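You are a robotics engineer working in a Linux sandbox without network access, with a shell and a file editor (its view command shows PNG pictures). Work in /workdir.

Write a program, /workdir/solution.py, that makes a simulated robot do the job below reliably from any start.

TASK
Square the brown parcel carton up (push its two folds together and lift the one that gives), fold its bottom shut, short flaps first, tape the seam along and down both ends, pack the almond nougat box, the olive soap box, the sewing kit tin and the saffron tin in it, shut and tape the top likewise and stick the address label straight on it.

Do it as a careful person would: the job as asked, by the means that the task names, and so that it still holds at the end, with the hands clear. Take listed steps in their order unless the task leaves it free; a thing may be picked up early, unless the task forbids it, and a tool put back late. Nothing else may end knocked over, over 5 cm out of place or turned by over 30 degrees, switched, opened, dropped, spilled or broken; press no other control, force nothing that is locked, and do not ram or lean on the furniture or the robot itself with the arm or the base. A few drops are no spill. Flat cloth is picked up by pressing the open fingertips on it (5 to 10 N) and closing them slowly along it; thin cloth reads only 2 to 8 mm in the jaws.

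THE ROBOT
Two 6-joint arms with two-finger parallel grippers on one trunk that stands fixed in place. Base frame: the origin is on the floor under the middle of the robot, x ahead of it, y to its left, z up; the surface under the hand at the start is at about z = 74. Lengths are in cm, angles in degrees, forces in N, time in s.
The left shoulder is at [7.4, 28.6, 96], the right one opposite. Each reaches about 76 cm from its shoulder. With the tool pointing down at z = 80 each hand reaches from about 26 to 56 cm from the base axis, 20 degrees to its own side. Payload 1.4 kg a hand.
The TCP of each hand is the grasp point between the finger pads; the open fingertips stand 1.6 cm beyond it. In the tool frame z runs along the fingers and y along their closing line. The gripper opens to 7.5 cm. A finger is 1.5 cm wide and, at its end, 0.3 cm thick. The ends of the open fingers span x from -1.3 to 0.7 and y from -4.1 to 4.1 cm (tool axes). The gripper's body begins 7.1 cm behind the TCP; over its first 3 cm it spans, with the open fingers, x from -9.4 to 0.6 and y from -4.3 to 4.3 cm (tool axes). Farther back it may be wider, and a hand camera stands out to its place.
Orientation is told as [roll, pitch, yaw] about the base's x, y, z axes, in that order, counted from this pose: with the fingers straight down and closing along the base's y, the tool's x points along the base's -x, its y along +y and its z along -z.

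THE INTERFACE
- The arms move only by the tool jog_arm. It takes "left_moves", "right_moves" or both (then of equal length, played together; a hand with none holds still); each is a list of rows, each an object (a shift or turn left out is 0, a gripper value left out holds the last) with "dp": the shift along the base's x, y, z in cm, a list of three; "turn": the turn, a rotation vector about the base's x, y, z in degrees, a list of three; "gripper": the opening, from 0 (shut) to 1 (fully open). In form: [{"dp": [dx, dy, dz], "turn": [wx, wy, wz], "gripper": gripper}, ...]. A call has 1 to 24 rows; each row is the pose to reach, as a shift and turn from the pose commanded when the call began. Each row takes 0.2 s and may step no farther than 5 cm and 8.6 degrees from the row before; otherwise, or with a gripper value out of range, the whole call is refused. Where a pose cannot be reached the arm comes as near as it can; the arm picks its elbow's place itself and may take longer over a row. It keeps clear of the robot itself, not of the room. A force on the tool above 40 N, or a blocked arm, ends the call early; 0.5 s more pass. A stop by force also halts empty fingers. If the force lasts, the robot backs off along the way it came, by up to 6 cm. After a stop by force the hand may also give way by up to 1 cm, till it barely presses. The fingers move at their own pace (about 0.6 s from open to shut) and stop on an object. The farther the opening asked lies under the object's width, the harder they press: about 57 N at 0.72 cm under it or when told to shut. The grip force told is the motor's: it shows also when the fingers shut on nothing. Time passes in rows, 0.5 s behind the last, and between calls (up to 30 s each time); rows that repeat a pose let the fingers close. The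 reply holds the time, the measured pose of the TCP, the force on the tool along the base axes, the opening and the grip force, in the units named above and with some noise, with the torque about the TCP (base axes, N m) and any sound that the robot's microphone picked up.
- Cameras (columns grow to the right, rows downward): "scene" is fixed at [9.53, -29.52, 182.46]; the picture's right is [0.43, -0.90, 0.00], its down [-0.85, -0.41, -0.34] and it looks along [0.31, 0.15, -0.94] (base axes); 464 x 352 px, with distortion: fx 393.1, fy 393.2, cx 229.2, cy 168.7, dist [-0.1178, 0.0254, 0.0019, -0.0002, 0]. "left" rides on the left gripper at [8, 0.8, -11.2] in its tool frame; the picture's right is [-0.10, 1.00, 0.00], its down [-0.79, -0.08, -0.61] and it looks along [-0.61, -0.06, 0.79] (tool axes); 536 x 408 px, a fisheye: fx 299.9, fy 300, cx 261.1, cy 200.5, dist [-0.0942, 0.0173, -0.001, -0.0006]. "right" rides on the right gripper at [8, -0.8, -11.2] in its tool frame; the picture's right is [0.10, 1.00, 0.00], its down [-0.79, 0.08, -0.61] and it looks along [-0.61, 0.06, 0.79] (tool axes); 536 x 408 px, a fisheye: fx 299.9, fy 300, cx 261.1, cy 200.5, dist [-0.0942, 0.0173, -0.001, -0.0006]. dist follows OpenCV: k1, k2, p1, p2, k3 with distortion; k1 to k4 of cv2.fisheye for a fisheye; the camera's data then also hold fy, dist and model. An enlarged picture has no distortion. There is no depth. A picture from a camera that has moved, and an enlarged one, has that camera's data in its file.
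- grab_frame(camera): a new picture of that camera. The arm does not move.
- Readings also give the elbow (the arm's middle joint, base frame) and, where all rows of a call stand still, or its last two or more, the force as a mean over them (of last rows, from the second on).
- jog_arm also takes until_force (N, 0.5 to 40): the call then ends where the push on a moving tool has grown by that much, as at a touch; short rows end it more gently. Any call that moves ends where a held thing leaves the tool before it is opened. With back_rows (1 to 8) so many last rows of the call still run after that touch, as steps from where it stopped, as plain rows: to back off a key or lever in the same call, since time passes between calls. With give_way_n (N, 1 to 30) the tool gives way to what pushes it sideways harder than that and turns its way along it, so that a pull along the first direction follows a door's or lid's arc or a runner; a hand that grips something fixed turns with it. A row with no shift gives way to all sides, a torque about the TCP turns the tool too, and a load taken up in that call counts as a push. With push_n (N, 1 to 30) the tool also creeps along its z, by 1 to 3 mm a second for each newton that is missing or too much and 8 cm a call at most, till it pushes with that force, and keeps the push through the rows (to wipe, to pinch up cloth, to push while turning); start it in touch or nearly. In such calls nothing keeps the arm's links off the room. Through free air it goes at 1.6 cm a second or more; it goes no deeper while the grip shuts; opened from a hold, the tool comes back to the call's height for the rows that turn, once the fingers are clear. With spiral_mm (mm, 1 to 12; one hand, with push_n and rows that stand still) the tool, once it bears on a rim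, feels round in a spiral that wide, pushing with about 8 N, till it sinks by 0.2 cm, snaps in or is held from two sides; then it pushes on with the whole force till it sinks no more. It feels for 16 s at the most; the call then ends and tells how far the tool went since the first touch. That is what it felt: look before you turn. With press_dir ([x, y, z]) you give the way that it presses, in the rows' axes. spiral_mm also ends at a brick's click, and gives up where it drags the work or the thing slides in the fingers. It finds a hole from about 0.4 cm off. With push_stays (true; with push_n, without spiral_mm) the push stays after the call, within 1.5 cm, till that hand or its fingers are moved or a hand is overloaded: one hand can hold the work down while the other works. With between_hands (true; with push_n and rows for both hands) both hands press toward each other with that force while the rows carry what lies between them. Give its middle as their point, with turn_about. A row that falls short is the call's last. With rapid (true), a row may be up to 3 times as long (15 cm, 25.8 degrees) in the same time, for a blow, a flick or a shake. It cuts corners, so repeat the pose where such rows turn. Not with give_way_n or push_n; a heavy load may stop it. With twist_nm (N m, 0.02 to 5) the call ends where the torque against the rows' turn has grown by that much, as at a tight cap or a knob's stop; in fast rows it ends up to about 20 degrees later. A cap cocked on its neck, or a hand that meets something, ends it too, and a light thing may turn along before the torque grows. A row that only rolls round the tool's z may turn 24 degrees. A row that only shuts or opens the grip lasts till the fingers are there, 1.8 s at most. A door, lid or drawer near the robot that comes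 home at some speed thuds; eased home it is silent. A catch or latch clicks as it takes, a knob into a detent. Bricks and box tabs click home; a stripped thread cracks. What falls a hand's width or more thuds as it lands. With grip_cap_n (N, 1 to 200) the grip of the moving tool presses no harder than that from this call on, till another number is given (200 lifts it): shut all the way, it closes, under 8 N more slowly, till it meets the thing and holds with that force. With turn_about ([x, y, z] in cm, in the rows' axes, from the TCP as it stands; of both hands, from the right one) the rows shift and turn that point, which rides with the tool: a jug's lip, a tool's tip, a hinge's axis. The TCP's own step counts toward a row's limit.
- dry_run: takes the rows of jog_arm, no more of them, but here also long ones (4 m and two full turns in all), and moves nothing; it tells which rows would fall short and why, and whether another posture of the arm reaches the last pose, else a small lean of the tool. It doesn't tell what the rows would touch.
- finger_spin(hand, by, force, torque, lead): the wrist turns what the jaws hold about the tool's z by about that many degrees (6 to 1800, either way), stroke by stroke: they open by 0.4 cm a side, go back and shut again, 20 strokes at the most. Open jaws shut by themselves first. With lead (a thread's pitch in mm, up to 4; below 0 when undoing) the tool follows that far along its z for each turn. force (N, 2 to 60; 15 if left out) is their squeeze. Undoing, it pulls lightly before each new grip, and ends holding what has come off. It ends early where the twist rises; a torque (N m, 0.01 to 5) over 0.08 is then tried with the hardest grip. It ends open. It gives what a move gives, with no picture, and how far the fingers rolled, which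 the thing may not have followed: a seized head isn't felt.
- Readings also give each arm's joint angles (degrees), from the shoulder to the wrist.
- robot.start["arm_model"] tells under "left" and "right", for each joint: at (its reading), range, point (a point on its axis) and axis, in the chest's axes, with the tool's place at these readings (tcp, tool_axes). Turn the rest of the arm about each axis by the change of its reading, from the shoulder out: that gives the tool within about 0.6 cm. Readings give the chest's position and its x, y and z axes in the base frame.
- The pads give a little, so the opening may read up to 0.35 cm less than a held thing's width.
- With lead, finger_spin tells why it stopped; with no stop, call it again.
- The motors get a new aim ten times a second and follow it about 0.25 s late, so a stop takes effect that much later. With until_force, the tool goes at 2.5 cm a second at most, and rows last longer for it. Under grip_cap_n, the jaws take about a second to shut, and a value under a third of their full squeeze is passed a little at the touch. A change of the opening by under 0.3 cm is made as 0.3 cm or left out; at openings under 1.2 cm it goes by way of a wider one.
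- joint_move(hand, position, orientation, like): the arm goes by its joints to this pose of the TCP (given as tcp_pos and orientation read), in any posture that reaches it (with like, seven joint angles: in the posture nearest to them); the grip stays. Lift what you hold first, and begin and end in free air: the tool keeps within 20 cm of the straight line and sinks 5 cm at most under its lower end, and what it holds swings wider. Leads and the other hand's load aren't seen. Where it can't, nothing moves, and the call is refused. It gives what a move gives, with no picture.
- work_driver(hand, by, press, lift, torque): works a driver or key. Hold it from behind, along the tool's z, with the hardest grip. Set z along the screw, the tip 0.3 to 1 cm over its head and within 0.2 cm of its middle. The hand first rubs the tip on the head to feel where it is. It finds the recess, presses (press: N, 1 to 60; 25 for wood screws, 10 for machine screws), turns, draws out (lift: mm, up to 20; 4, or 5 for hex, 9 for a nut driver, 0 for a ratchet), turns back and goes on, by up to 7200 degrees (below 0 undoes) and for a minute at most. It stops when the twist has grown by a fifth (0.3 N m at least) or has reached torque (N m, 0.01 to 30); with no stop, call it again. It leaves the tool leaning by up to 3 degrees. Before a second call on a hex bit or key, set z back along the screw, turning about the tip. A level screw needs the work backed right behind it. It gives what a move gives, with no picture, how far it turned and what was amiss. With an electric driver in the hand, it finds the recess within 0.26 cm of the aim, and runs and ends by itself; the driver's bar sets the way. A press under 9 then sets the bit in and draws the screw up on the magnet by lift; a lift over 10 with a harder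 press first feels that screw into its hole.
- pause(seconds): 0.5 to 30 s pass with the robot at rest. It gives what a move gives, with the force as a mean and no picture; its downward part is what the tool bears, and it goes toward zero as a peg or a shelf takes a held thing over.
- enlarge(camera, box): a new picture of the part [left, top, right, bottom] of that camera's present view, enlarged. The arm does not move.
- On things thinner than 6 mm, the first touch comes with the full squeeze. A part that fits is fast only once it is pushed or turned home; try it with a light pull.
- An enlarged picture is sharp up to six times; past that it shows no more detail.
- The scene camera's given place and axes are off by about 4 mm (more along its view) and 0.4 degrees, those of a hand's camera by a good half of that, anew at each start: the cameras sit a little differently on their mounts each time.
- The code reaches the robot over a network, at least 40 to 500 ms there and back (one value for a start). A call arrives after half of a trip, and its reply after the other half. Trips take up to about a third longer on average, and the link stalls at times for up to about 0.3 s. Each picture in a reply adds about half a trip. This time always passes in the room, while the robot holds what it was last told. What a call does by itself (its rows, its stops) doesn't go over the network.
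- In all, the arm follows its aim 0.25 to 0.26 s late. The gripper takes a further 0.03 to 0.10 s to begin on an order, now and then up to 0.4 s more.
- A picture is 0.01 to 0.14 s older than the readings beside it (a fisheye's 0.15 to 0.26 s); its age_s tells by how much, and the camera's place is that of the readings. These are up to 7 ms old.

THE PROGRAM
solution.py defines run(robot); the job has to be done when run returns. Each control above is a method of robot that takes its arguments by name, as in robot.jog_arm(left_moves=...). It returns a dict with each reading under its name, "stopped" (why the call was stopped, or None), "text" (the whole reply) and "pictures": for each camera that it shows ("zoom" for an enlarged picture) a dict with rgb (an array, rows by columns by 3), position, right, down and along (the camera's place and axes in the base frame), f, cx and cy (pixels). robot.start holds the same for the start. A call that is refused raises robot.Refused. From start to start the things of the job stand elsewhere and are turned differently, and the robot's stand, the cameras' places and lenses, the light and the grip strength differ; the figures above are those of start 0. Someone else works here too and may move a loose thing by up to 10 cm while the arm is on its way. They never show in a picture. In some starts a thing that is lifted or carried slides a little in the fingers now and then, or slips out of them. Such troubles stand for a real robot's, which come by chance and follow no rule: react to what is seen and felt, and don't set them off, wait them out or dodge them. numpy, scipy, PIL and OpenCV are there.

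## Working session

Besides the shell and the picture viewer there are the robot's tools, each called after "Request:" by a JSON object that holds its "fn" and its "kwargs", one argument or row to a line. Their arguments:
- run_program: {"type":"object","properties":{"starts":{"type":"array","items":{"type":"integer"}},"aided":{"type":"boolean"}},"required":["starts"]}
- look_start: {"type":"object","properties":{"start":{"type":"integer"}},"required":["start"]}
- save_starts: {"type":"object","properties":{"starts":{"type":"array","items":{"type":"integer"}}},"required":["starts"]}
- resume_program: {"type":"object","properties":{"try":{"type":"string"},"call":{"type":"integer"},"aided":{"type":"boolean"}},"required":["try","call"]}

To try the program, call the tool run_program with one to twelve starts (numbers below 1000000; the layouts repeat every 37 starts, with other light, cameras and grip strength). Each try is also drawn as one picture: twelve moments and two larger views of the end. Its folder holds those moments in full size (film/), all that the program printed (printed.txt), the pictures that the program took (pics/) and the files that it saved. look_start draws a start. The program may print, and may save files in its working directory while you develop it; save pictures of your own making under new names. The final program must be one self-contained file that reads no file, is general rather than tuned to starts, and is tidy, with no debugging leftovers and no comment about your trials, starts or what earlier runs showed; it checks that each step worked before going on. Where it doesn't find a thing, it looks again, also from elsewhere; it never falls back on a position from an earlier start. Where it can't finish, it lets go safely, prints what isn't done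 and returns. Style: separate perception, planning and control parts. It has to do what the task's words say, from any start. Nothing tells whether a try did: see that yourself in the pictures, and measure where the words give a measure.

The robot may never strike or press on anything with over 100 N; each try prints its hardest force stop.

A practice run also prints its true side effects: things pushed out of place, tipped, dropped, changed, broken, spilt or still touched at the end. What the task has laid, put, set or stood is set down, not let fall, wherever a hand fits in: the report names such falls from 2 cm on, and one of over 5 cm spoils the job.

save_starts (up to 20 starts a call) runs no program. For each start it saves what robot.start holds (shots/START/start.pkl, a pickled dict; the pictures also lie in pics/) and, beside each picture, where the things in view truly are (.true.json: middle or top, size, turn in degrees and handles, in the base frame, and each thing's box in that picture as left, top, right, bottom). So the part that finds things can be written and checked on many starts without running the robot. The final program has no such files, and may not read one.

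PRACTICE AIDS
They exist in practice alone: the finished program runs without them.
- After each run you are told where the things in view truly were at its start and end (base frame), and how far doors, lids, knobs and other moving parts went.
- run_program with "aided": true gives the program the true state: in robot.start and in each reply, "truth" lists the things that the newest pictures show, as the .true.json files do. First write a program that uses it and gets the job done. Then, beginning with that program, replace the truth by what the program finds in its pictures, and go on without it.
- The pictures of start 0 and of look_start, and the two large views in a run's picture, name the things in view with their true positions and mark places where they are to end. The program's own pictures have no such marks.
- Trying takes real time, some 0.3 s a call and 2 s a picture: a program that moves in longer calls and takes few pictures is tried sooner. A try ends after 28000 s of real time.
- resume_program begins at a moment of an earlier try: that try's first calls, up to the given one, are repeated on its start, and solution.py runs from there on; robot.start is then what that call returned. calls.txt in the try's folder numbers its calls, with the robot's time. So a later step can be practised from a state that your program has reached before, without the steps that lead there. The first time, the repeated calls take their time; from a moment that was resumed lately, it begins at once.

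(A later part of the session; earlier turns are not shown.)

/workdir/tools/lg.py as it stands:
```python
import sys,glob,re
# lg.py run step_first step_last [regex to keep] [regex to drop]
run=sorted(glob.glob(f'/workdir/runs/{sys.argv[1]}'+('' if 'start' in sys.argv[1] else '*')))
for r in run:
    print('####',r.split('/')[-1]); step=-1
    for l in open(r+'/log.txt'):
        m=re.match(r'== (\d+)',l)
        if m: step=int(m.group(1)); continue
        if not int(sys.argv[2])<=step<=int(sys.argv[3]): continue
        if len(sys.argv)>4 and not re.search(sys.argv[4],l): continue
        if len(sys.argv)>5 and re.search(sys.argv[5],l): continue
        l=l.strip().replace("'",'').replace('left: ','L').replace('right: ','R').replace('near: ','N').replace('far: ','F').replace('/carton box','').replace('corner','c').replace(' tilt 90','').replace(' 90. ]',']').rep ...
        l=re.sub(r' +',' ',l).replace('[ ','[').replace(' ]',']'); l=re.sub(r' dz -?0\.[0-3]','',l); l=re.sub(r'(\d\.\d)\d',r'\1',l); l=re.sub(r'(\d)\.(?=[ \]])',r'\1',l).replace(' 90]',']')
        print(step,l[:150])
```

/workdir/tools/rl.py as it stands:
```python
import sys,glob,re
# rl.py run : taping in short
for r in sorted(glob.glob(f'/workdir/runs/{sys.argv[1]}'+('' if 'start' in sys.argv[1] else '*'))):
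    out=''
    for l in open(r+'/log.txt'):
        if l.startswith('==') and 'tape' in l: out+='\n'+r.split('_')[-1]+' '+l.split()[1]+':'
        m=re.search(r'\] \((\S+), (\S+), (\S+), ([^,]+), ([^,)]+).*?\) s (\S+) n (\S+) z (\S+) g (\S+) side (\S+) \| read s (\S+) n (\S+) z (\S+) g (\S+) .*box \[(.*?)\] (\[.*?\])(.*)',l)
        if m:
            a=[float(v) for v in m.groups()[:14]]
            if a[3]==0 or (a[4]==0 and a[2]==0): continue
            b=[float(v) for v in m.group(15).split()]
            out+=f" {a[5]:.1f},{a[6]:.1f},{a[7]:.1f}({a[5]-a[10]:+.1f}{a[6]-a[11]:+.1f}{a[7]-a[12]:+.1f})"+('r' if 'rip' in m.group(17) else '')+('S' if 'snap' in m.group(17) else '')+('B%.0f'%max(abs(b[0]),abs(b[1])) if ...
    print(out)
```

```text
truly, at the start (base frame, cm): almond nougat box middle [45.5, -45.2, 75.3], turned -98.0 degrees; brown parcel carton inside top [43.3, -5.7, 82.8], turned -79.0 degrees; olive soap box middle [61.1, -38.1, 75.7], turned -139.0 degrees; sewing kit tin middle [69.4, -49.5, 75.2], turned 84.0 degrees; saffron tin middle [69.7, -25.8, 75.2], turned -154.0 degrees; address label middle [61.8, 37.8, 81.5], turned -107.0 degrees; brown parcel carton left bottom flap middle [38.2, -3.1, 74.9], turned to 0.0 degrees (shut 90.0, open 0.0); brown parcel carton front bottom flap middle [38.5, -6.6, 74.2], turned to 0.0 degrees (shut 90.0, open 0.0); brown parcel carton left wall middle [47.0, -1.4, 74.9], turned to 2.0 degrees (shut 90.0, open 0.0); softener insert middle [52.5, -58.6, 75.9], turned -87.0 degrees; drawer front panel middle [48.3, -75.0, 77.6], turned -90.0 degrees; brown parcel carton left top flap middle [55.9, 0.3, 74.9], turned to 0.0 degrees (shut 90.0, open 0.0); brown parcel carton back bottom flap middle [41.7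, -23.3, 75.2], turned to 0.0 degrees (shut 90.0, open 0.0); brown parcel carton front top flap middle [56.9, -3.1, 74.2], turned to 0.0 degrees (shut 90.0, open 0.0); brown parcel carton right bottom flap middle [42.7, -26.6, 74.5], turned to -0.0 degrees (shut 90.0, open 0.0); brown parcel carton back wall middle [50.9, -21.5, 75.2], turned to 178.0 degrees (shut 90.0, open 0.0)
truly, at the end (base frame, cm): brown parcel carton middle [13.7, -72.0, 17.5], turned -171.0 degrees; almond nougat box middle [44.7, -57.6, 75.3], turned -93.0 degrees; olive soap box middle [61.9, -39.4, 75.7], turned -130.0 degrees; sewing kit tin middle [69.4, -49.5, 75.2], turned 84.0 degrees; saffron tin middle [69.7, -25.8, 75.2], turned -154.0 degrees; address label middle [61.8, 37.8, 81.5], turned -107.0 degrees; red tape gun middle [63.3, 9.2, 98.1], turned -147.0 degrees; label feeder middle [64.3, 37.1, 77.7], turned -107.0 degrees; carton leaflet middle [90.7, -9.1, 87.3], turned -95.0 degrees
truly, parts that move: brown parcel carton left bottom flap turns from 90 (shut) to 0 (open) degrees: 0 at the start, 0 to 13.2 on the way, 5.1 at the end; brown parcel carton front bottom flap turns from 90 (shut) to 0 (open) degrees: 0 at the start, -4.7 to 2.4 on the way, 0.4 at the end; brown parcel carton left wall turns from 90 (shut) to 0 (open) degrees: 2 at the start, 2 to 135 on the way, 91.5 at the end; brown parcel carton left top flap turns from 90 (shut) to 0 (open) degrees: 0 at the start, -0.1 to 0 on the way, -0.1 at the end; brown parcel carton back bottom flap turns from 90 (shut) to 0 (open) degrees: 0 at the start, -7.9 to 6.2 on the way, -1.4 at the end; brown parcel carton front top flap turns from 90 (shut) to 0 (open) degrees: 0 at the start, -1.3 to 8.9 on the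 way, 8.8 at the end; brown parcel carton right bottom flap turns from 90 (shut) to 0 (open) degrees: -0 at the start, -1.6 to 58 on the way, 55.9 at the end; brown parcel carton back wall turns from 90 (shut) to 0 (open) degrees: 178 at the start, 45 to 178 on the way, 88.5 at the end
FAILED tape the bottom Failure('the tape gun has left the seam')

start 22: the program ran to its end; ended at 587 s after 238 calls; force stops 0; side effects: parcel nougat is still touched; picture: runs/133_start22/film.png
truly, at the start (base frame, cm): almond nougat box middle [21.7, -51.0, 75.3], turned -176.0 degrees; brown parcel carton inside top [33.4, -0.5, 82.8], turned -82.0 degrees; olive soap box middle [34.6, -35.3, 75.7], turned 50.0 degrees; sewing kit tin middle [55.5, -34.3, 75.2], turned -117.0 degrees; saffron tin middle [41.5, -45.6, 75.2], turned -112.0 degrees; address label middle [32.8, 36.0, 81.5], turned -89.0 degrees; brown parcel carton left bottom flap middle [28.4, 2.3, 74.9], turned to 0.0 degrees (shut 90.0, open 0.0); brown parcel carton front bottom flap middle [28.5, -1.2, 74.2], turned to 0.0 degrees (shut 90.0, open 0.0); brown parcel carton left wall middle [37.3, 3.5, 74.9], turned to 2.0 degrees (shut 90.0, open 0.0); brown parcel carton back bottom flap middle [30.7, -18.0, 75.2], turned to 0.0 degrees (shut 90.0, open 0.0); brown parcel carton back wall middle [40.0, -16.8, 75.2], turned to 178.0 degrees (shut 90.0, open 0.0); brown parcel carton left top flap middle [46.2, 4.7, 74.9], turned to 0.0 degrees (shut 90.0, open 0.0); brown parcel carton front top flap middle [47.1, 1.3, 74.2], turned to 0.0 degrees (shut 90.0, open 0.0); red tape gun middle [36.3, 21.6, 76.9], turned 1.0 degrees; brown parcel carton back top flap middle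 [49.3, -15.6, 75.2], turned to 0.0 degrees (shut 90.0, open 0.0); softener insert middle [32.5, -58.6, 75.9], turned -87.0 degrees
truly, at the end (base frame, cm): brown parcel carton middle [46.3, -5.0, 79.2], turned -137.0 degrees; almond nougat box middle [21.7, -50.8, 75.3], turned -162.0 degrees; brown parcel carton inside top [40.4, 1.4, 74.8], turned -137.0 degrees; olive soap box middle [34.6, -35.3, 75.7], turned 50.0 degrees; sewing kit tin middle [55.5, -34.3, 75.2], turned -117.0 degrees; saffron tin middle [41.5, -45.6, 75.2], turned -112.0 degrees; address label middle [32.8, 36.0, 81.5], turned -89.0 degrees; softener insert middle [32.5, -58.6, 75.9], turned -87.0 degrees; liquid detergent gate middle [45.0, -59.0, 76.8], turned -85.0 degrees; drawer front panel middle [28.3, -75.0, 77.6], turned -90.0 degrees; brown parcel carton back top flap middle [34.0, 7.2, 88.6], turned to 0.5 degrees (shut 90.0, open 0.0); label feeder middle [35.4, 36.1, 77.7], turned -89.0 degrees; soap drawer body middle [44.6, -75.0, 76.4], turned -90.0 degrees; red tape gun middle [36.8, 21.9, 76.9], turned 2.0 degrees; brown parcel carton back wall middle [34.0, 7.3, 79.2], turned to 92.3 degrees (shut 90.0, open 0.0); brown parcel carton left top flap middle [48.9, 9.4, 88.2], turned to 1.4 degrees (shut 90.0, open 0.0)
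truly, parts that move: brown parcel carton left bottom flap turns from 90 (shut) to 0 (open) degrees: 0 at the start, 0 to 154.9 on the way, 93.7 at the end; brown parcel carton front bottom flap turns from 90 (shut) to 0 (open) degrees: 0 at the start, -4.8 to 90.4 on the way, 90.2 at the end; brown parcel carton left wall turns from 90 (shut) to 0 (open) degrees: 2 at the start, 2 to 135 on the way, 87.7 at the end; brown parcel carton back bottom flap turns from 90 (shut) to 0 (open) degrees: 0 at the start, -7.7 to 90.6 on the way, 90.5 at the end; brown parcel carton back wall turns from 90 (shut) to 0 (open) degrees: 178 at the start, 45 to 178 on the way, 92.3 at the end; brown parcel carton left top flap turns from 90 (shut) to 0 (open) degrees: 0 at the start, 0 to 1.4 on the way, 1.4 at the end; brown parcel carton front top flap turns from 90 (shut) to 0 (open) degrees: 0 at the start, -5 to 2.3 on the way, 1.4 at the end; brown parcel carton back top flap turns from 90 (shut) to 0 (open) degrees: 0 at the start, -0.6 to 6.5 on the way, 0.5 at the end
FAILED pack the almond nougat box Failure('the almond nougat box is not in the hand')

start 31: the program ran to its end; ended at 446 s after 161 calls; force stops 0; side effects: parcel gun is still touched; picture: runs/133_start31/film.png
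truly, at the start (base frame, cm): almond nougat box middle [37.5, -51.5, 75.3], turned 94.0 degrees; brown parcel carton inside top [49.9, -6.8, 82.8], turned -104.0 degrees; olive soap box middle [42.0, -40.9, 75.7], turned -154.0 degrees; sewing kit tin middle [53.0, -41.0, 75.2], turned -92.0 degrees; saffron tin middle [63.6, -48.2, 75.2], turned -65.0 degrees; address label middle [41.2, 34.2, 81.5], turned -112.0 degrees; brown parcel carton left bottom flap middle [46.3, -2.3, 74.9], turned to 0.0 degrees (shut 90.0, open 0.0); brown parcel carton front bottom flap middle [45.1, -5.6, 74.2], turned to 0.0 degrees (shut 90.0, open 0.0); brown parcel carton back bottom flap middle [41.0, -22.1, 75.2], turned to 0.0 degrees (shut 90.0, open 0.0); brown parcel carton left wall middle [55.0, -4.4, 74.9], turned to 2.0 degrees (shut 90.0, open 0.0); red tape gun middle [52.3, 16.0, 76.9], turned 6.0 degrees; brown parcel carton right bottom flap middle [40.5, -25.6, 74.5], turned to -0.0 degrees (shut 90.0, open 0.0); softener insert middle [42.5, -63.6, 75.9], turned -87.0 degrees; label feeder middle [43.6, 33.2, 77.7], turned -112.0 degrees; brown parcel carton back wall middle [50.1, -24.3, 75.2], turned to 178.0 degrees (shut 90.0, open 0.0); drawer front panel middle [38.3, -80.0, 77.6], turned -90.0 degrees
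truly, at the end (base frame, cm): brown parcel carton middle [32.1, -3.1, 87.6], turned -146.0 degrees; almond nougat box middle [37.5, -51.5, 75.3], turned 94.0 degrees; brown parcel carton inside top [37.0, -10.2, 92.1], turned -146.0 degrees; olive soap box middle [42.0, -40.9, 75.7], turned -154.0 degrees; sewing kit tin middle [53.0, -41.0, 75.2], turned -92.0 degrees; saffron tin middle [63.6, -48.2, 75.2], turned -65.0 degrees; address label middle [41.2, 34.2, 81.5], turned -112.0 degrees; brown parcel carton right bottom flap middle [30.3, -15.0, 92.1], turned to 92.6 degrees (shut 90.0, open 0.0); brown parcel carton front bottom flap middle [32.1, -3.2, 97.0], turned to 1.4 degrees (shut 90.0, open 0.0); brown parcel carton left bottom flap middle [43.1, -5.8, 91.8], turned to 97.1 degrees (shut 90.0, open 0.0); brown parcel carton back bottom flap middle [40.4, -16.4, 96.7], turned to 23.3 degrees (shut 90.0, open 0.0); brown parcel carton back wall middle [41.3, -17.8, 87.6], turned to 92.3 degrees (shut 90.0, open 0.0); brown parcel carton right wall middle [26.6, -17.3, 87.6], turned to 87.7 degrees (shut 90.0, open 0.0); red tape gun middle [60.5, 3.2, 98.3], turned -158.0 degrees; brown parcel carton left wall middle [46.8, -3.6, 87.6], turned to 87.7 degrees (shut 90.0, open 0.0); brown parcel carton front top flap middle [32.0, -3.0, 78.3], turned to -0.8 degrees (shut 90.0, open 0.0)
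truly, parts that move: brown parcel carton left bottom flap turns from 90 (shut) to 0 (open) degrees: 0 at the start, 0 to 161 on the way, 97.1 at the end; brown parcel carton front bottom flap turns from 90 (shut) to 0 (open) degrees: 0 at the start, -2.3 to 9.7 on the way, 1.4 at the end; brown parcel carton back bottom flap turns from 90 (shut) to 0 (open) degrees: 0 at the start, -3.8 to 48.9 on the way, 23.3 at the end; brown parcel carton left wall turns from 90 (shut) to 0 (open) degrees: 2 at the start, 2 to 135 on the way, 87.7 at the end; brown parcel carton right bottom flap turns from 90 (shut) to 0 (open) degrees: -0 at the start, -1 to 148.6 on the way, 92.6 at the end; brown parcel carton back wall turns from 90 (shut) to 0 (open) degrees: 178 at the start, 45 to 178 on the way, 92.3 at the end; brown parcel carton left top flap turns from 90 (shut) to 0 (open) degrees: 0 at the start, 0 to 0 on the way, -0 at the end; brown parcel carton back top flap turns from 90 (shut) to 0 (open) degrees: 0 at the start, 0 to 4.2 on the way, 1.2 at the end
FAILED tape the bottom Failure('the tape gun has left the seam')

start 53: the program ran to its end; ended at 716 s after 270 calls; force stops 1, the hardest at 40 N; side effects: none; picture: runs/133_start53/film.png
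truly, at the start (base frame, cm): almond nougat box middle [37.7, -38.0, 75.3], turned -85.0 degrees; brown parcel carton inside top [38.5, 6.8, 82.8], turned -109.0 degrees; olive soap box middle [28.8, -24.1, 75.7], turned -113.0 degrees; sewing kit tin middle [58.4, -11.9, 75.2], turned -151.0 degrees; saffron tin middle [57.2, -32.3, 75.2], turned -121.0 degrees; address label middle [46.3, 48.6, 81.5], turned -115.0 degrees; brown parcel carton left bottom flap middle [35.3, 11.6, 74.9], turned to 0.0 degrees (shut 90.0, open 0.0); brown parcel carton front bottom flap middle [33.8, 8.4, 74.2], turned to 0.0 degrees (shut 90.0, open 0.0); brown parcel carton left wall middle [43.8, 8.6, 74.9], turned to 2.0 degrees (shut 90.0, open 0.0); brown parcel carton back bottom flap middle [28.3, -7.7, 75.2], turned to 0.0 degrees (shut 90.0, open 0.0); brown parcel carton back wall middle [37.1, -10.8, 75.2], turned to 178.0 degrees (shut 90.0, open 0.0); brown parcel carton left top flap middle [52.3, 5.7, 74.9], turned to 0.0 degrees (shut 90.0, open 0.0); brown parcel carton back top flap middle [46.0, -13.8, 75.2], turned to 0.0 degrees (shut 90.0, open 0.0); brown parcel carton front top flap middle [51.6, 2.2, 74.2], turned to 0.0 degrees (shut 90.0, open 0.0); red tape gun middle [45.6, 31.1, 76.9], turned -2.0 degrees; label feeder middle [48.6, 47.5, 77.7], turned -115.0 degrees
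truly, at the end (base frame, cm): brown parcel carton middle [47.9, 11.5, 86.4], turned -128.0 degrees; almond nougat box middle [33.3, -42.5, 75.3], turned -84.0 degrees; brown parcel carton inside top [46.1, 1.9, 86.1], turned -128.0 degrees; olive soap box middle [28.8, -24.1, 75.7], turned -113.0 degrees; sewing kit tin middle [58.5, -11.9, 75.2], turned -151.0 degrees; saffron tin middle [57.2, -32.3, 75.2], turned -121.0 degrees; address label middle [46.3, 48.6, 81.5], turned -115.0 degrees; softener insert middle [37.5, -48.6, 75.9], turned -87.0 degrees; liquid detergent gate middle [50.0, -49.0, 76.8], turned -85.0 degrees; brown parcel carton right top flap middle [35.3, 10.0, 98.5], turned to 0.2 degrees (shut 90.0, open 0.0); drawer front panel middle [33.3, -65.0, 77.6], turned -90.0 degrees; soap drawer body middle [49.6, -65.0, 76.4], turned -90.0 degrees; brown parcel carton front top flap middle [40.6, 17.3, 86.4], turned to -0.7 degrees (shut 90.0, open 0.0); brown parcel carton right wall middle [42.3, 4.4, 98.5], turned to 88.5 degrees (shut 90.0, open 0.0); brown parcel carton back top flap middle [29.8, 3.7, 86.3], turned to 0.4 degrees (shut 90.0, open 0.0); brown parcel carton back wall middle [37.2, -2.2, 86.3], turned to 91.5 degrees (shut 90.0, open 0.0)
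truly, parts that move: brown parcel carton left bottom flap turns from 90 (shut) to 0 (open) degrees: 0 at the start, -1.4 to 153.7 on the way, 91.8 at the end; brown parcel carton front bottom flap turns from 90 (shut) to 0 (open) degrees: 0 at the start, -1.5 to 90.4 on the way, 90.2 at the end; brown parcel carton left wall turns from 90 (shut) to 0 (open) degrees: 2 at the start, 2 to 135 on the way, 88.5 at the end; brown parcel carton back bottom flap turns from 90 (shut) to 0 (open) degrees: 0 at the start, -2.4 to 90.5 on the way, 90.4 at the end; brown parcel carton back wall turns from 90 (shut) to 0 (open) degrees: 178 at the start, 45 to 178 on the way, 91.5 at the end; brown parcel carton left top flap turns from 90 (shut) to 0 (open) degrees: 0 at the start, -0.1 to 1.2 on the way, 1.2 at the end; brown parcel carton back top flap turns from 90 (shut) to 0 (open) degrees: 0 at the start, -3.7 to 5.2 on the way, 0.4 at the end; brown parcel carton front top flap turns from 90 (shut) to 0 (open) degrees: 0 at the start, -2.4 to 1.5 on the way, -0.7 at the end
FAILED pack the almond nougat box Failure('the almond nougat box is not in the hand')

start 36: the program ran to its end; ended at 557 s after 192 calls; force stops 0; side effects: parcel gun is still touched; picture: runs/133_start36/film.png
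truly, at the start (base frame, cm): almond nougat box middle [28.0, -40.9, 75.3], turned -161.0 degrees; brown parcel carton inside top [30.4, -8.8, 82.8], turned -63.0 degrees; olive soap box middle [39.7, -51.9, 75.7], turned -35.0 degrees; sewing kit tin middle [57.5, -35.8, 75.2], turned -86.0 degrees; saffron tin middle [56.6, -57.5, 75.2], turned -71.0 degrees; address label middle [36.7, 33.4, 81.5], turned -96.0 degrees; brown parcel carton left wall middle [32.8, -3.6, 74.9], turned to 2.0 degrees (shut 90.0, open 0.0); brown parcel carton left bottom flap middle [24.8, -7.7, 74.9], turned to 0.0 degrees (shut 90.0, open 0.0); brown parcel carton back bottom flap middle [33.8, -26.1, 75.2], turned to 0.0 degrees (shut 90.0, open 0.0); brown parcel carton front bottom flap middle [26.0, -11.0, 74.2], turned to 0.0 degrees (shut 90.0, open 0.0); brown parcel carton left top flap middle [40.8, 0.5, 74.9], turned to 0.0 degrees (shut 90.0, open 0.0); brown parcel carton front top flap middle [42.7, -2.5, 74.2], turned to 0.0 degrees (shut 90.0, open 0.0); brown parcel carton back wall middle [42.1, -21.9, 75.2], turned to 178.0 degrees (shut 90.0, open 0.0); red tape gun middle [46.5, 15.9, 76.9], turned -2.0 degrees; softener insert middle [37.5, -63.6, 75.9], turned -87.0 degrees; brown parcel carton back top flap middle [50.5, -17.6, 75.2], turned to 0.0 degrees (shut 90.0, open 0.0)
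truly, at the end (base frame, cm): brown parcel carton middle [32.6, -2.4, 87.6], turned -134.0 degrees; almond nougat box middle [28.0, -40.9, 75.3], turned -161.0 degrees; olive soap box middle [39.7, -51.9, 75.7], turned -35.0 degrees; sewing kit tin middle [57.5, -35.8, 75.2], turned -86.0 degrees; saffron tin middle [56.6, -57.5, 75.2], turned -71.0 degrees; address label middle [36.7, 33.4, 81.5], turned -96.0 degrees; brown parcel carton back wall middle [44.0, -15.5, 87.6], turned to 95.3 degrees (shut 90.0, open 0.0); brown parcel carton right bottom flap middle [31.4, -16.4, 96.1], turned to 28.4 degrees (shut 90.0, open 0.0); brown parcel carton right wall middle [29.9, -17.8, 87.6], turned to 84.7 degrees (shut 90.0, open 0.0); brown parcel carton back bottom flap middle [44.2, -15.6, 97.0], turned to -3.1 degrees (shut 90.0, open 0.0); brown parcel carton front bottom flap middle [32.4, -2.2, 97.0], turned to -3.8 degrees (shut 90.0, open 0.0); brown parcel carton left bottom flap middle [44.2, -2.4, 94.9], turned to 52.6 degrees (shut 90.0, open 0.0); red tape gun middle [58.8, 9.3, 98.2], turned -145.0 degrees; brown parcel carton left wall middle [46.7, -0.1, 87.6], turned to 84.7 degrees (shut 90.0, open 0.0); brown parcel carton back top flap middle [43.7, -15.1, 78.3], turned to 6.7 degrees (shut 90.0, open 0.0); brown parcel carton front top flap middle [32.7, -2.5, 78.3], turned to 1.7 degrees (shut 90.0, open 0.0)
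truly, parts that move: brown parcel carton left wall turns from 90 (shut) to 0 (open) degrees: 2 at the start, 2 to 135 on the way, 84.7 at the end; brown parcel carton left bottom flap turns from 90 (shut) to 0 (open) degrees: 0 at the start, -3.3 to 90.5 on the way, 52.6 at the end; brown parcel carton back bottom flap turns from 90 (shut) to 0 (open) degrees: 0 at the start, -17.9 to 7.7 on the way, -3.1 at the end; brown parcel carton front bottom flap turns from 90 (shut) to 0 (open) degrees: 0 at the start, -18.4 to 3.2 on the way, -3.8 at the end; brown parcel carton left top flap turns from 90 (shut) to 0 (open) degrees: 0 at the start, 0 to 1.9 on the way, 0.6 at the end; brown parcel carton front top flap turns from 90 (shut) to 0 (open) degrees: 0 at the start, -7.7 to 2.5 on the way, 1.7 at the end; brown parcel carton back wall turns from 90 (shut) to 0 (open) degrees: 178 at the start, 45 to 178 on the way, 95.3 at the end; brown parcel carton back top flap turns from 90 (shut) to 0 (open) degrees: 0 at the start, 0 to 17.4 on the way, 6.7 at the end
FAILED tape the bottom Failure('the tape gun has left the seam')

start 2: the program ran to its end; ended at 971 s after 364 calls; force stops 0; side effects: parcel gun is still touched; picture: runs/133_start2/film.png
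truly, at the start (base frame, cm): almond nougat box middle [35.0, -33.2, 75.3], turned 27.0 degrees; brown parcel carton inside top [36.5, 14.5, 82.8], turned -90.0 degrees; olive soap box middle [27.3, -20.9, 75.7], turned -179.0 degrees; sewing kit tin middle [47.3, -31.0, 75.2], turned -78.0 degrees; saffron tin middle [58.2, -33.3, 75.2], turned 173.0 degrees; address label middle [45.5, 52.5, 81.5], turned -90.0 degrees; brown parcel carton left bottom flap middle [32.0, 18.0, 74.9], turned to 0.0 degrees (shut 90.0, open 0.0); brown parcel carton front bottom flap middle [31.6, 14.5, 74.2], turned to 0.0 degrees (shut 90.0, open 0.0); brown parcel carton left wall middle [41.0, 18.0, 74.9], turned to 2.0 degrees (shut 90.0, open 0.0); brown parcel carton back bottom flap middle [31.6, -2.5, 75.2], turned to 0.0 degrees (shut 90.0, open 0.0); brown parcel carton back wall middle [41.0, -2.5, 75.2], turned to 178.0 degrees (shut 90.0, open 0.0); brown parcel carton left top flap middle [50.0, 18.0, 74.9], turned to 0.0 degrees (shut 90.0, open 0.0); brown parcel carton front top flap middle [50.4, 14.5, 74.2], turned to 0.0 degrees (shut 90.0, open 0.0); brown parcel carton back top flap middle [50.4, -2.5, 75.2], turned to 0.0 degrees (shut 90.0, open 0.0); red tape gun middle [44.4, 36.5, 76.9], turned 0.0 degrees; softener insert middle [37.5, -43.6, 75.9], turned -87.0 degrees
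truly, at the end (base frame, cm): brown parcel carton middle [47.2, -6.4, 79.3], turned -140.0 degrees; olive soap box middle [45.3, -2.6, 76.3], turned -50.0 degrees; saffron tin middle [44.9, -2.9, 79.2], turned -50.0 degrees; address label middle [45.5, 52.5, 81.5], turned -90.0 degrees; drawer front panel middle [33.3, -60.0, 77.6], turned -90.0 degrees; label feeder middle [48.1, 52.5, 77.7], turned -90.0 degrees; softener insert middle [37.5, -43.6, 75.9], turned -87.0 degrees; red tape gun middle [27.5, 35.9, 77.0], turned 175.0 degrees; brown parcel carton back top flap middle [38.2, 4.3, 87.0], turned to 52.4 degrees (shut 90.0, open 0.0); brown parcel carton left top flap middle [47.6, 5.3, 84.1], turned to 87.5 degrees (shut 90.0, open 0.0); brown parcel carton left wall middle [50.9, 8.1, 79.3], turned to 90.0 degrees (shut 90.0, open 0.0); liquid detergent gate middle [50.0, -44.0, 76.8], turned -85.0 degrees; brown parcel carton back wall middle [36.0, 6.9, 79.2], turned to 90.0 degrees (shut 90.0, open 0.0); bleach insert middle [36.5, -75.9, 75.9], turned -94.0 degrees; soap drawer body middle [49.6, -60.0, 76.4], turned -90.0 degrees
truly, parts that move: brown parcel carton left bottom flap turns from 90 (shut) to 0 (open) degrees: 0 at the start, 0 to 141.9 on the way, 89.7 at the end; brown parcel carton front bottom flap turns from 90 (shut) to 0 (open) degrees: 0 at the start, -2.9 to 90.4 on the way, 89.8 at the end; brown parcel carton left wall turns from 90 (shut) to 0 (open) degrees: 2 at the start, 2 to 135 on the way, 90 at the end; brown parcel carton back bottom flap turns from 90 (shut) to 0 (open) degrees: 0 at the start, -3.7 to 90.4 on the way, 89.8 at the end; brown parcel carton back wall turns from 90 (shut) to 0 (open) degrees: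 178 at the start, 45 to 178 on the way, 90 at the end; brown parcel carton left top flap turns from 90 (shut) to 0 (open) degrees: 0 at the start, -0.1 to 115.7 on the way, 87.5 at the end; brown parcel carton front top flap turns from 90 (shut) to 0 (open) degrees: 0 at the start, -2.8 to 90.3 on the way, 53.1 at the end; brown parcel carton back top flap turns from 90 (shut) to 0 (open) degrees: 0 at the start, -0.1 to 90.3 on the way, 52.4 at the end
FAILED tape the top Failure('the tape gun is not in the hand')

start 35: the program ran to its end; ended at 1200 s after 452 calls; force stops 0; side effects: none; picture: runs/133_start35/film.png
truly, at the start (base frame, cm): almond nougat box middle [50.2, -32.8, 75.3], turned 110.0 degrees; brown parcel carton inside top [46.3, 13.0, 82.8], turned -109.0 degrees; olive soap box middle [43.1, -21.3, 75.7], turned -95.0 degrees; sewing kit tin middle [64.2, -18.8, 75.2], turned 83.0 degrees; saffron tin middle [62.1, -27.8, 75.2], turned -161.0 degrees; address label middle [52.8, 54.4, 81.5], turned -85.0 degrees; drawer front panel middle [43.3, -60.0, 77.6], turned -90.0 degrees; softener insert middle [47.5, -43.6, 75.9], turned -87.0 degrees; brown parcel carton front bottom flap middle [41.6, 14.5, 74.2], turned to 0.0 degrees (shut 90.0, open 0.0); brown parcel carton left bottom flap middle [43.1, 17.7, 74.9], turned to 0.0 degrees (shut 90.0, open 0.0); brown parcel carton back bottom flap middle [36.1, -1.5, 75.2], turned to 0.0 degrees (shut 90.0, open 0.0); brown parcel carton right bottom flap middle [35.3, -5.0, 74.5], turned to -0.0 degrees (shut 90.0, open 0.0); brown parcel carton left wall middle [51.6, 14.8, 74.9], turned to 2.0 degrees (shut 90.0, open 0.0); brown parcel carton back wall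 middle [45.0, -4.6, 75.2], turned to 178.0 degrees (shut 90.0, open 0.0); liquid detergent gate middle [60.0, -44.0, 76.8], turned -85.0 degrees; bleach insert middle [46.5, -75.9, 75.9], turned -94.0 degrees
truly, at the end (base frame, cm): brown parcel carton middle [54.5, 4.3, 79.2], turned -91.0 degrees; address label middle [41.9, 4.2, 84.5], turned 179.0 degrees; brown parcel carton left top flap middle [46.0, 12.1, 83.9], turned to 89.9 degrees (shut 90.0, open 0.0); brown parcel carton left wall middle [46.0, 16.4, 79.2], turned to 88.3 degrees (shut 90.0, open 0.0); brown parcel carton back top flap middle [41.4, 4.0, 84.3], turned to 90.2 degrees (shut 90.0, open 0.0); drawer front panel middle [43.3, -60.0, 77.6], turned -90.0 degrees; brown parcel carton back wall middle [37.1, 4.1, 79.2], turned to 91.7 degrees (shut 90.0, open 0.0); brown parcel carton front top flap middle [50.2, 4.4, 84.3], turned to 90.2 degrees (shut 90.0, open 0.0); softener insert middle [47.5, -43.6, 75.9], turned -87.0 degrees; brown parcel carton left bottom flap middle [46.0, 12.1, 74.5], turned to 89.7 degrees (shut 90.0, open 0.0)
truly, parts that move: brown parcel carton front bottom flap turns from 90 (shut) to 0 (open) degrees: 0 at the start, -1.5 to 90.4 on the way, 90 at the end; brown parcel carton left bottom flap turns from 90 (shut) to 0 (open) degrees: 0 at the start, 0 to 154.9 on the way, 89.7 at the end; brown parcel carton back bottom flap turns from 90 (shut) to 0 (open) degrees: 0 at the start, -3.4 to 90.5 on the way, 90 at the end; brown parcel carton right bottom flap turns from 90 (shut) to 0 (open) degrees: -0 at the start, -1.2 to 163.6 on the way, 89.7 at the end; brown parcel carton left wall turns from 90 (shut) to 0 (open) degrees: 2 at the start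, 2 to 135 on the way, 88.3 at the end; brown parcel carton back wall turns from 90 (shut) to 0 (open) degrees: 178 at the start, 45 to 178 on the way, 91.7 at the end; brown parcel carton right wall turns from 90 (shut) to 0 (open) degrees: 2 at the start, 2 to 135 on the way, 88.3 at the end; brown parcel carton left top flap turns from 90 (shut) to 0 (open) degrees: 0 at the start, -0.1 to 111.9 on the way, 89.9 at the end

start 33: the program ran to its end; ended at 583 s after 243 calls; force stops 1, the hardest at 40 N; side effects: none; picture: runs/133_start33/film.png
truly, at the start (base frame, cm): almond nougat box middle [30.0, -35.0, 75.3], turned -88.0 degrees; brown parcel carton inside top [31.5, 9.5, 82.8], turned -90.0 degrees; olive soap box middle [44.2, -37.7, 75.7], turned -57.0 degrees; sewing kit tin middle [41.3, -26.3, 75.2], turned -80.0 degrees; saffron tin middle [54.4, -35.9, 75.2], turned -111.0 degrees; address label middle [40.5, 47.5, 81.5], turned -90.0 degrees; brown parcel carton left wall middle [36.0, 13.0, 74.9], turned to 2.0 degrees (shut 90.0, open 0.0); brown parcel carton left bottom flap middle [27.0, 13.0, 74.9], turned to 0.0 degrees (shut 90.0, open 0.0); brown parcel carton front bottom flap middle [26.6, 9.5, 74.2], turned to 0.0 degrees (shut 90.0, open 0.0); brown parcel carton back wall middle [36.0, -7.5, 75.2], turned to 178.0 degrees (shut 90.0, open 0.0); brown parcel carton back bottom flap middle [26.6, -7.5, 75.2], turned to 0.0 degrees (shut 90.0, open 0.0); brown parcel carton back top flap middle [45.4, -7.5, 75.2], turned to 0.0 degrees (shut 90.0, open 0.0); brown parcel carton left top flap middle [45.0, 13.0, 74.9], turned to 0.0 degrees (shut 90.0, open 0.0); brown parcel carton front top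 flap middle [45.4, 9.5, 74.2], turned to 0.0 degrees (shut 90.0, open 0.0); red tape gun middle [39.4, 31.5, 76.9], turned 0.0 degrees; softener insert middle [32.5, -48.6, 75.9], turned -87.0 degrees
truly, at the end (base frame, cm): brown parcel carton middle [46.8, -6.8, 92.2], turned -127.0 degrees; almond nougat box middle [30.0, -35.0, 75.3], turned -88.0 degrees; olive soap box middle [44.2, -37.7, 75.7], turned -57.0 degrees; sewing kit tin middle [41.3, -26.3, 75.2], turned -80.0 degrees; saffron tin middle [54.4, -35.9, 75.2], turned -111.0 degrees; address label middle [40.5, 47.5, 81.5], turned -90.0 degrees; drawer front panel middle [28.3, -65.0, 77.6], turned -90.0 degrees; softener insert middle [32.5, -48.6, 75.9], turned -87.0 degrees; red tape gun middle [44.6, 20.6, 82.7], turned -108.0 degrees; brown parcel carton front top flap middle [39.4, -1.3, 94.1], turned to -1.3 degrees (shut 90.0, open 0.0); brown parcel carton left top flap middle [45.6, 9.1, 85.4], turned to 1.4 degrees (shut 90.0, open 0.0); liquid detergent gate middle [45.0, -49.0, 76.8], turned -85.0 degrees; label feeder middle [43.1, 47.5, 77.7], turned -90.0 degrees; soap drawer body middle [44.6, -65.0, 76.4], turned -90.0 degrees
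truly, parts that move: brown parcel carton left wall turns from 90 (shut) to 0 (open) degrees: 2 at the start, 2 to 135 on the way, 89.6 at the end; brown parcel carton left bottom flap turns from 90 (shut) to 0 (open) degrees: 0 at the start, 0 to 142.5 on the way, 89.9 at the end; brown parcel carton front bottom flap turns from 90 (shut) to 0 (open) degrees: 0 at the start, -3.5 to 90.3 on the way, 90.1 at the end; brown parcel carton back wall turns from 90 (shut) to 0 (open) degrees: 178 at the start, 45 to 178 on the way, 90.4 at the end; brown parcel carton back bottom flap turns from 90 (shut) to 0 (open) degrees: 0 at the start, -2 to 90.3 on the way, 90.2 at the end; brown parcel carton back top flap turns from 90 (shut) to 0 (open) degrees: 0 at the start, -1.6 to 1.6 on the way, 1 at the end; brown parcel carton left top flap turns from 90 (shut) to 0 (open) degrees: 0 at the start, -0.1 to 1.5 on the way, 1.4 at the end; brown parcel carton front top flap turns from 90 (shut) to 0 (open) degrees: 0 at the start, -1.4 to 3.2 on the way, -1.3 at the end
FAILED turn the carton over Failure('the carton does not stand up')

start 47: the program ran to its end; ended at 1048 s after 424 calls; force stops 0; side effects: parcel gun is still touched; picture: runs/133_start47/film.png
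truly, at the start (base frame, cm): almond nougat box middle [34.5, -34.9, 75.3], turned -104.0 degrees; brown parcel carton inside top [45.1, 9.9, 82.8], turned -90.0 degrees; olive soap box middle [30.1, -21.5, 75.7], turned -97.0 degrees; sewing kit tin middle [45.3, -25.1, 75.2], turned -86.0 degrees; saffron tin middle [55.6, -36.8, 75.2], turned -65.0 degrees; address label middle [42.2, 49.2, 81.5], turned -95.0 degrees; label feeder middle [44.8, 49.0, 77.7], turned -95.0 degrees; red tape gun middle [41.8, 32.2, 76.9], turned 0.0 degrees; softener insert middle [37.5, -48.6, 75.9], turned -87.0 degrees; drawer front panel middle [33.3, -65.0, 77.6], turned -90.0 degrees; liquid detergent gate middle [50.0, -49.0, 76.8], turned -85.0 degrees; brown parcel carton left bottom flap middle [40.5, 13.4, 74.9], turned to 0.0 degrees (shut 90.0, open 0.0); soap drawer body middle [49.6, -65.0, 76.4], turned -90.0 degrees; brown parcel carton front bottom flap middle [40.2, 9.9, 74.2], turned to 0.0 degrees (shut 90.0, open 0.0); brown parcel carton left wall middle [49.5, 13.4, 74.9], turned to 2.0 degrees (shut 90.0, open 0.0); bleach insert middle [36.5, -80.9, 75.9], turned -94.0 degrees
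truly, at the end (base frame, cm): brown parcel carton middle [48.7, -3.7, 79.2], turned -138.0 degrees; address label middle [42.2, 49.2, 81.5], turned -95.0 degrees; red tape gun middle [54.8, 32.0, 97.2], turned -5.0 degrees; brown parcel carton left top flap middle [48.6, 7.6, 83.9], turned to 90.0 degrees (shut 90.0, open 0.0); brown parcel carton left wall middle [51.7, 10.7, 79.2], turned to 87.8 degrees (shut 90.0, open 0.0); label feeder middle [44.8, 49.0, 77.7], turned -95.0 degrees; drawer front panel middle [33.3, -65.0, 77.6], turned -90.0 degrees; softener insert middle [37.5, -48.6, 75.9], turned -87.0 degrees; brown parcel carton back top flap middle [39.5, 5.5, 84.3], turned to 90.2 degrees (shut 90.0, open 0.0); brown parcel carton back wall middle [36.6, 8.7, 79.2], turned to 92.2 degrees (shut 90.0, open 0.0); brown parcel carton front top flap middle [45.8, -0.5, 84.3], turned to 90.3 degrees (shut 90.0, open 0.0); liquid detergent gate middle [50.0, -49.0, 76.8], turned -85.0 degrees; brown parcel carton back bottom flap middle [39.5, 5.5, 74.2], turned to 90.0 degrees (shut 90.0, open 0.0); brown parcel carton right top flap middle [36.6, -2.7, 82.8], turned to 104.4 degrees (shut 90.0, open 0.0)
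truly, parts that move: brown parcel carton left bottom flap turns from 90 (shut) to 0 (open) degrees: 0 at the start, -1.2 to 152.5 on the way, 89.7 at the end; brown parcel carton front bottom flap turns from 90 (shut) to 0 (open) degrees: 0 at the start, -2.5 to 90.3 on the way, 90 at the end; brown parcel carton left wall turns from 90 (shut) to 0 (open) degrees: 2 at the start, 2 to 135 on the way, 87.8 at the end; brown parcel carton right wall turns from 90 (shut) to 0 (open) degrees: 2 at the start, 2 to 135 on the way, 87.8 at the end; brown parcel carton right bottom flap turns from 90 (shut) to 0 (open) degrees: -0 at the start, -0.7 to 167.9 on the way, 89.7 at the end; brown parcel carton back wall turns from 90 (shut) to 0 (open) degrees: 178 at the start, 45 to 178 on the way, 92.2 at the end; brown parcel carton right top flap turns from 90 (shut) to 0 (open) degrees: -0 at the start, -0 to 171.6 on the way, 104.4 at the end; brown parcel carton left top flap turns from 90 (shut) to 0 (open) degrees: 0 at the start, -2 to 112.3 on the way, 90 at the end
FAILED tape the top Failure('an arm cannot get to where it is needed')
```

```bash
cd /workdir; mkdir -p data; for r in runs/133_*; do n=${r##*/}; mkdir -p data/$n; cp -r $r/pics $r/views.pkl data/$n/; done; du -sh data; python3 tools/rl.py 133 | cut -c1-420; grep -h -E "STOP|SHORT|HEARD" runs/133_start{41,54,22,31,53,36,2,33,47}/log.txt | grep -v snap | cut -c1-130 | head -40
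```

```text
292M	data
  STOP 17 square_up/pop stopped in row 3 (left hand): the arm was blocked (hand on something outside); the commanded pose is now t
  SHORT 85 travel/true_up right row 1 (row 1: joint 4 at its end (1 is at the shoulder); short by 0.7 cm and 2.0 degrees)
  STOP 28 stand_at/carry stopped in row 10 (right hand): the held thing left the tool; the commanded pose is now the measured one
  SHORT 177 roll/roll left  row 4 (row 4: the arm would meet the other arm; short by 0.9 cm and 1.0 degrees)
  SHORT 119 slide/travel right row 20 (row 20: the arm would meet the robot's body; short by 2.5 cm and 7.0 degrees)
  SHORT 124 park/travel right row 8 (row 8: the arm would meet the robot's body; short by 1.1 cm and 1.0 degrees)
  STOP 269 pack/pack stopped in row 7 (right hand): the force on the tool passed its limit at 40 N (the readings are from after th
  STOP 28 stand_at/carry stopped in row 9 (right hand): the held thing left the tool; the commanded pose is now the measured one
  STOP 30 stand_at/carry stopped in row 5 (right hand): the held thing left the tool; the commanded pose is now the measured one
  SHORT 363 tape_seam/take_gun left  row 9 (row 9: joint 6 at its end (1 is at the shoulder); short by 0.4 cm and 5.0 degrees)
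  STOP 185 tape_seam/return_gun stopped in row 13 (left hand): the force on the tool passed its limit at 40 N (the readings are fr
  STOP 122 tape_seam/take_gun stopped in row 4 (left hand): the arm was blocked; the commanded pose is now the measured one
  SHORT 169 roll/roll left  row 7 (row 7: the arm would meet the other arm; short by 0.8 cm and 0.0 degrees)
  STOP 184 return_gun/travel stopped in row 12 (left hand): the arm was blocked; the commanded pose is now the measured one
  STOP 361 tape_seam/take_gun stopped in row 24 (left hand): the arm was blocked; the commanded pose is now the measured one
  STOP 422 return_gun/travel stopped in row 15 (left hand): the arm was blocked; the commanded pose is now the measured one
  STOP 423 return_gun/travel stopped in row 5 (left hand): the arm was blocked; the commanded pose is now the measured one
  STOP 424 return_gun/travel stopped in row 5 (left hand): the arm was blocked; the commanded pose is now the measured oneTraceback (most recent call last):
  File "/workdir/tools/rl.py", line 9, in <module>
    a=[float(v) for v in m.groups()[:14]]
       ~~~~~^^^
ValueError: could not convert string to float: 'np.float64(-10.850000000000001)'
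```

```bash
cd /workdir; for s in 54 31 36; do python3 tools/lg.py 133_start$s 1 2 . 'flat|route' | cut -c1-120; done
```

```text
#### 133_start54
1 [25] square_up [42.3 -2.6 1.1 0] moved [0.4 1.5 1.1] c 93.5 tilt 0 {L0,F0,R0}
2 [38] stand_at [49.1 -5.6 -51.6] moved [2.1 -0.6 -2.6] c 92.0 {N0,R0}
2 [48] start_short_flaps [50.0 -4.9 -51.4] moved [0.9 0.7 0.2] c 90 {N0,R21}
2 [58] start_short_flaps [51.4 -8.0 -60.6] moved [1.5 -3.1 -9.1] c 91.6 {N1,R21}
2 [65] slide [47.3 -5.1 -47.4] moved [0.4 -0.1 1.6] c 92.8 {N1,R21,L2}
2 [69] break_creases [0.1 -0.4 5.6] c 95.1 {R58,L9,N-5,F1} [0.1 -7 3.8] [0.1 11.4 3.1]
2 [71] break_creases [-0.4 -1 5.8] c 95.6 {L4,R28,N-2,F1} [-0 -10.3 6.2] [0.5 11.7 3.5]
2 [73] break_creases [-1 -1.6 5.4] c 94.5 {R52,L13,N-3,F1} [-0.6 9.1 3.1] [-0.1 -10.5 3.5]
2 [75] break_creases [-0.6 -1.1 5.7] c 93.7 {R43,L4,N-2,F1} [0.5 10.8 6] [0.2 -10.4 4]
2 [83] fold_bottom [41.9 -13.3 -37.5] moved [-5.4 -8.2 9.9] c 91.9 {R58,N-1,F1,L6}
2 SHORT 85 travel/true_up right row 1 (row 1: joint 4 at its end (1 is at the shoulder); short by 0.7 cm and 2.0 degrees
2 [96] fold_bottom [39.7 -9.1 -35.4] moved [-2.2 4.2 2.1] c 89.0 {N-1,R54,L6}
2 [108] fold_bottom [39.7 -9.1 -35.4] moved [0 0 0] c 90 tilt -1 dz 0 {}
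2 [114] slide [47 -5 -49] moved [0 0 0] c 90 tilt -1 dz 0 {}
2 [124] fold_long_flaps [47 -5 -49] moved [0 0 0] c 90 tilt -1 dz 0 {}
#### 133_start31
1 [25] square_up [43.1 -8.7 1.1 0] moved [0.2 1.4 1.1] c 93.6 tilt 0 {L0,F0,R0}
2 [39] stand_at [42.7 -5.8 -63.4] moved [0.7 1.2 -5.4] c 90 {N1,L0,R0}
2 [49] start_short_flaps [42.4 -5.3 -59.5] moved [-0.3 0.4 3.9] c 84.1 {N1,L0,R20}
2 [59] start_short_flaps [42.3 -5.6 -55.9] moved [-0.1 -0.3 3.6] c 86.1 {N0,L22,R20}
2 [63] break_creases [-0.4 -0.3 -1] c 85.8 {L29,R52,N0,F-2} [0 -6.1 3.4] [-0.1 10.1 3.3]
2 [65] break_creases [-0.4 -0.2 -0.2] c 85.7 {L24,R25,N0,F-2} [0 -10.1 6.4] [0.2 10.8 3.4]
2 [67] break_creases [-1.2 -1.1 -2.8] c 85.1 {R34,L48,N-2,F-2} [0.1 5.6 4.6] [0 -10.5 2.9]
2 [69] break_creases [-1.1 -1.1 -2.8] c 84.9 {R29,L24,N-2,F-2} [-0.1 10.2 6.2] [0 -10.8 3.1]
2 [77] fold_bottom [41.5 -6.3 -57.6] moved [-0.9 -0.7 -1.7] c 87.7 {N-2,L99,R98}
2 [89] fold_bottom [40.7 -5.5 -63.5] moved [-0.8 0.8 -5.9] c 90 {N-1,L98,R90}
2 [101] fold_bottom [44.4 -7.0 -51.5] moved [3.7 -1.6 12] c 90 {N1,L98}
2 [111] fold_long_flaps [49.4 -12.3 -65.2] moved [5 -5.3 -13.7] c 90 {N1}
2 [118] slide [42.1 -7.9 -54.2] moved [0.2 -1 3.8] c 90.5 {N1,L97}
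2 SHORT 119 slide/travel right row 20 (row 20: the arm would meet the robots body; short by 2.5 cm and 7.0 degrees)
2 SHORT 124 park/travel right row 8 (row 8: the arm would meet the robots body; short by 1.1 cm and 1.0 degrees)
2 [129] slide [41.2 -7.4 -59.6] moved [-0.7 -0.4 -1.7] c 90 {N1,L97}
#### 133_start36
1 [23] square_up [42.9 -10.9 0.5 0] moved [-0 2.3 0.6] c 93.6 tilt 0 {R0,L0,F0}
2 STOP 28 stand_at/carry stopped in row 9 (right hand): the held thing left the tool; the commanded pose is now the meas
2 [36] stand_at [47.6 -11.9 -55.3] moved [4.7 -5 -0.3] c 87.6 {R0,N0}
2 [47] stand_at [42.3 -5.9 -56.8] moved [0.8 -0.4 -2] c 86.8 {N0,R0,L0}
2 [57] start_short_flaps [42.2 -5.5 -53.3] moved [-0.1 0.4 3.5] c 88.2 {N0,L0,R22}
2 [67] start_short_flaps [42.6 -6.6 -49.8] moved [0.4 -1.1 3.5] c 86.6 {N0,R22,L21}
2 [75] slide [42.1 -4.6 -28.7] moved [-0.9 2.3 26.2] c 69.8 {N-2,L13,R14}
2 [82] slide [46.6 -12.3 -6.3] moved [3.6 -5.4 48.7] c 72.5 {L14,R14,N-2}
2 [86] break_creases [2.5 1.5 3.9] c 55.5 {L17,R24,N-8,F-13} [-0.2 -6.5 3.6] [0.3 11.1 2.4]
2 [88] break_creases [3 0.3 10.4] c 74.6 {L16,R20,N-2,F-4} [0.1 -10.5 6.1] [0.2 11.3 3.1]
2 [90] break_creases [2.8 -1.5 1.3] c 62.0 {L29,R22,N-13,F-9} [0.2 7.3 4.3] [-0.2 -10.8 2.9]
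2 [92] break_creases [2.6 0.6 12.1] c 76.5 {L23,R20,N-3,F-3} [0.1 10.5 6.4] [0.1 -11.1 2.9]
2 [100] fold_bottom [47.6 -7.4 -9.9] moved [1 5 -3.6] c 85.7 {L40,N-6,R29}
2 [110] fold_bottom [44.9 -5.4 -17.0] moved [-2.7 2 -7.1] c 88.0 {N-6,L40,R29}
2 [122] fold_bottom [47.4 -1.6 -22.0] moved [2.5 3.8 -5] c 80.4 {N-5,L40}
2 [129] slide [42.0 -4.7 -29.8] moved [-1 2.3 25.2] c 69.9 {N-8,L26,R19}
2 [136] slide [45.9 -11.7 -12.5] moved [3 -4.7 42.5] c 69.5 {L26,R19,N-8}
2 [148] fold_long_flaps [36.5 -11.1 -13.5] moved [-9.4 0.6 -1.1] c 88.7 {R22,L53,N-1}
2 [155] slide [41.9 -4.7 -46.6] moved [-1 2.2 8.4] c 83.4 {N-5,L53,R22}
2 [162] slide [42.1 -5.4 -47.0] moved [-0.8 1.6 8] c 83.4 {N-5,L53,R22}
```

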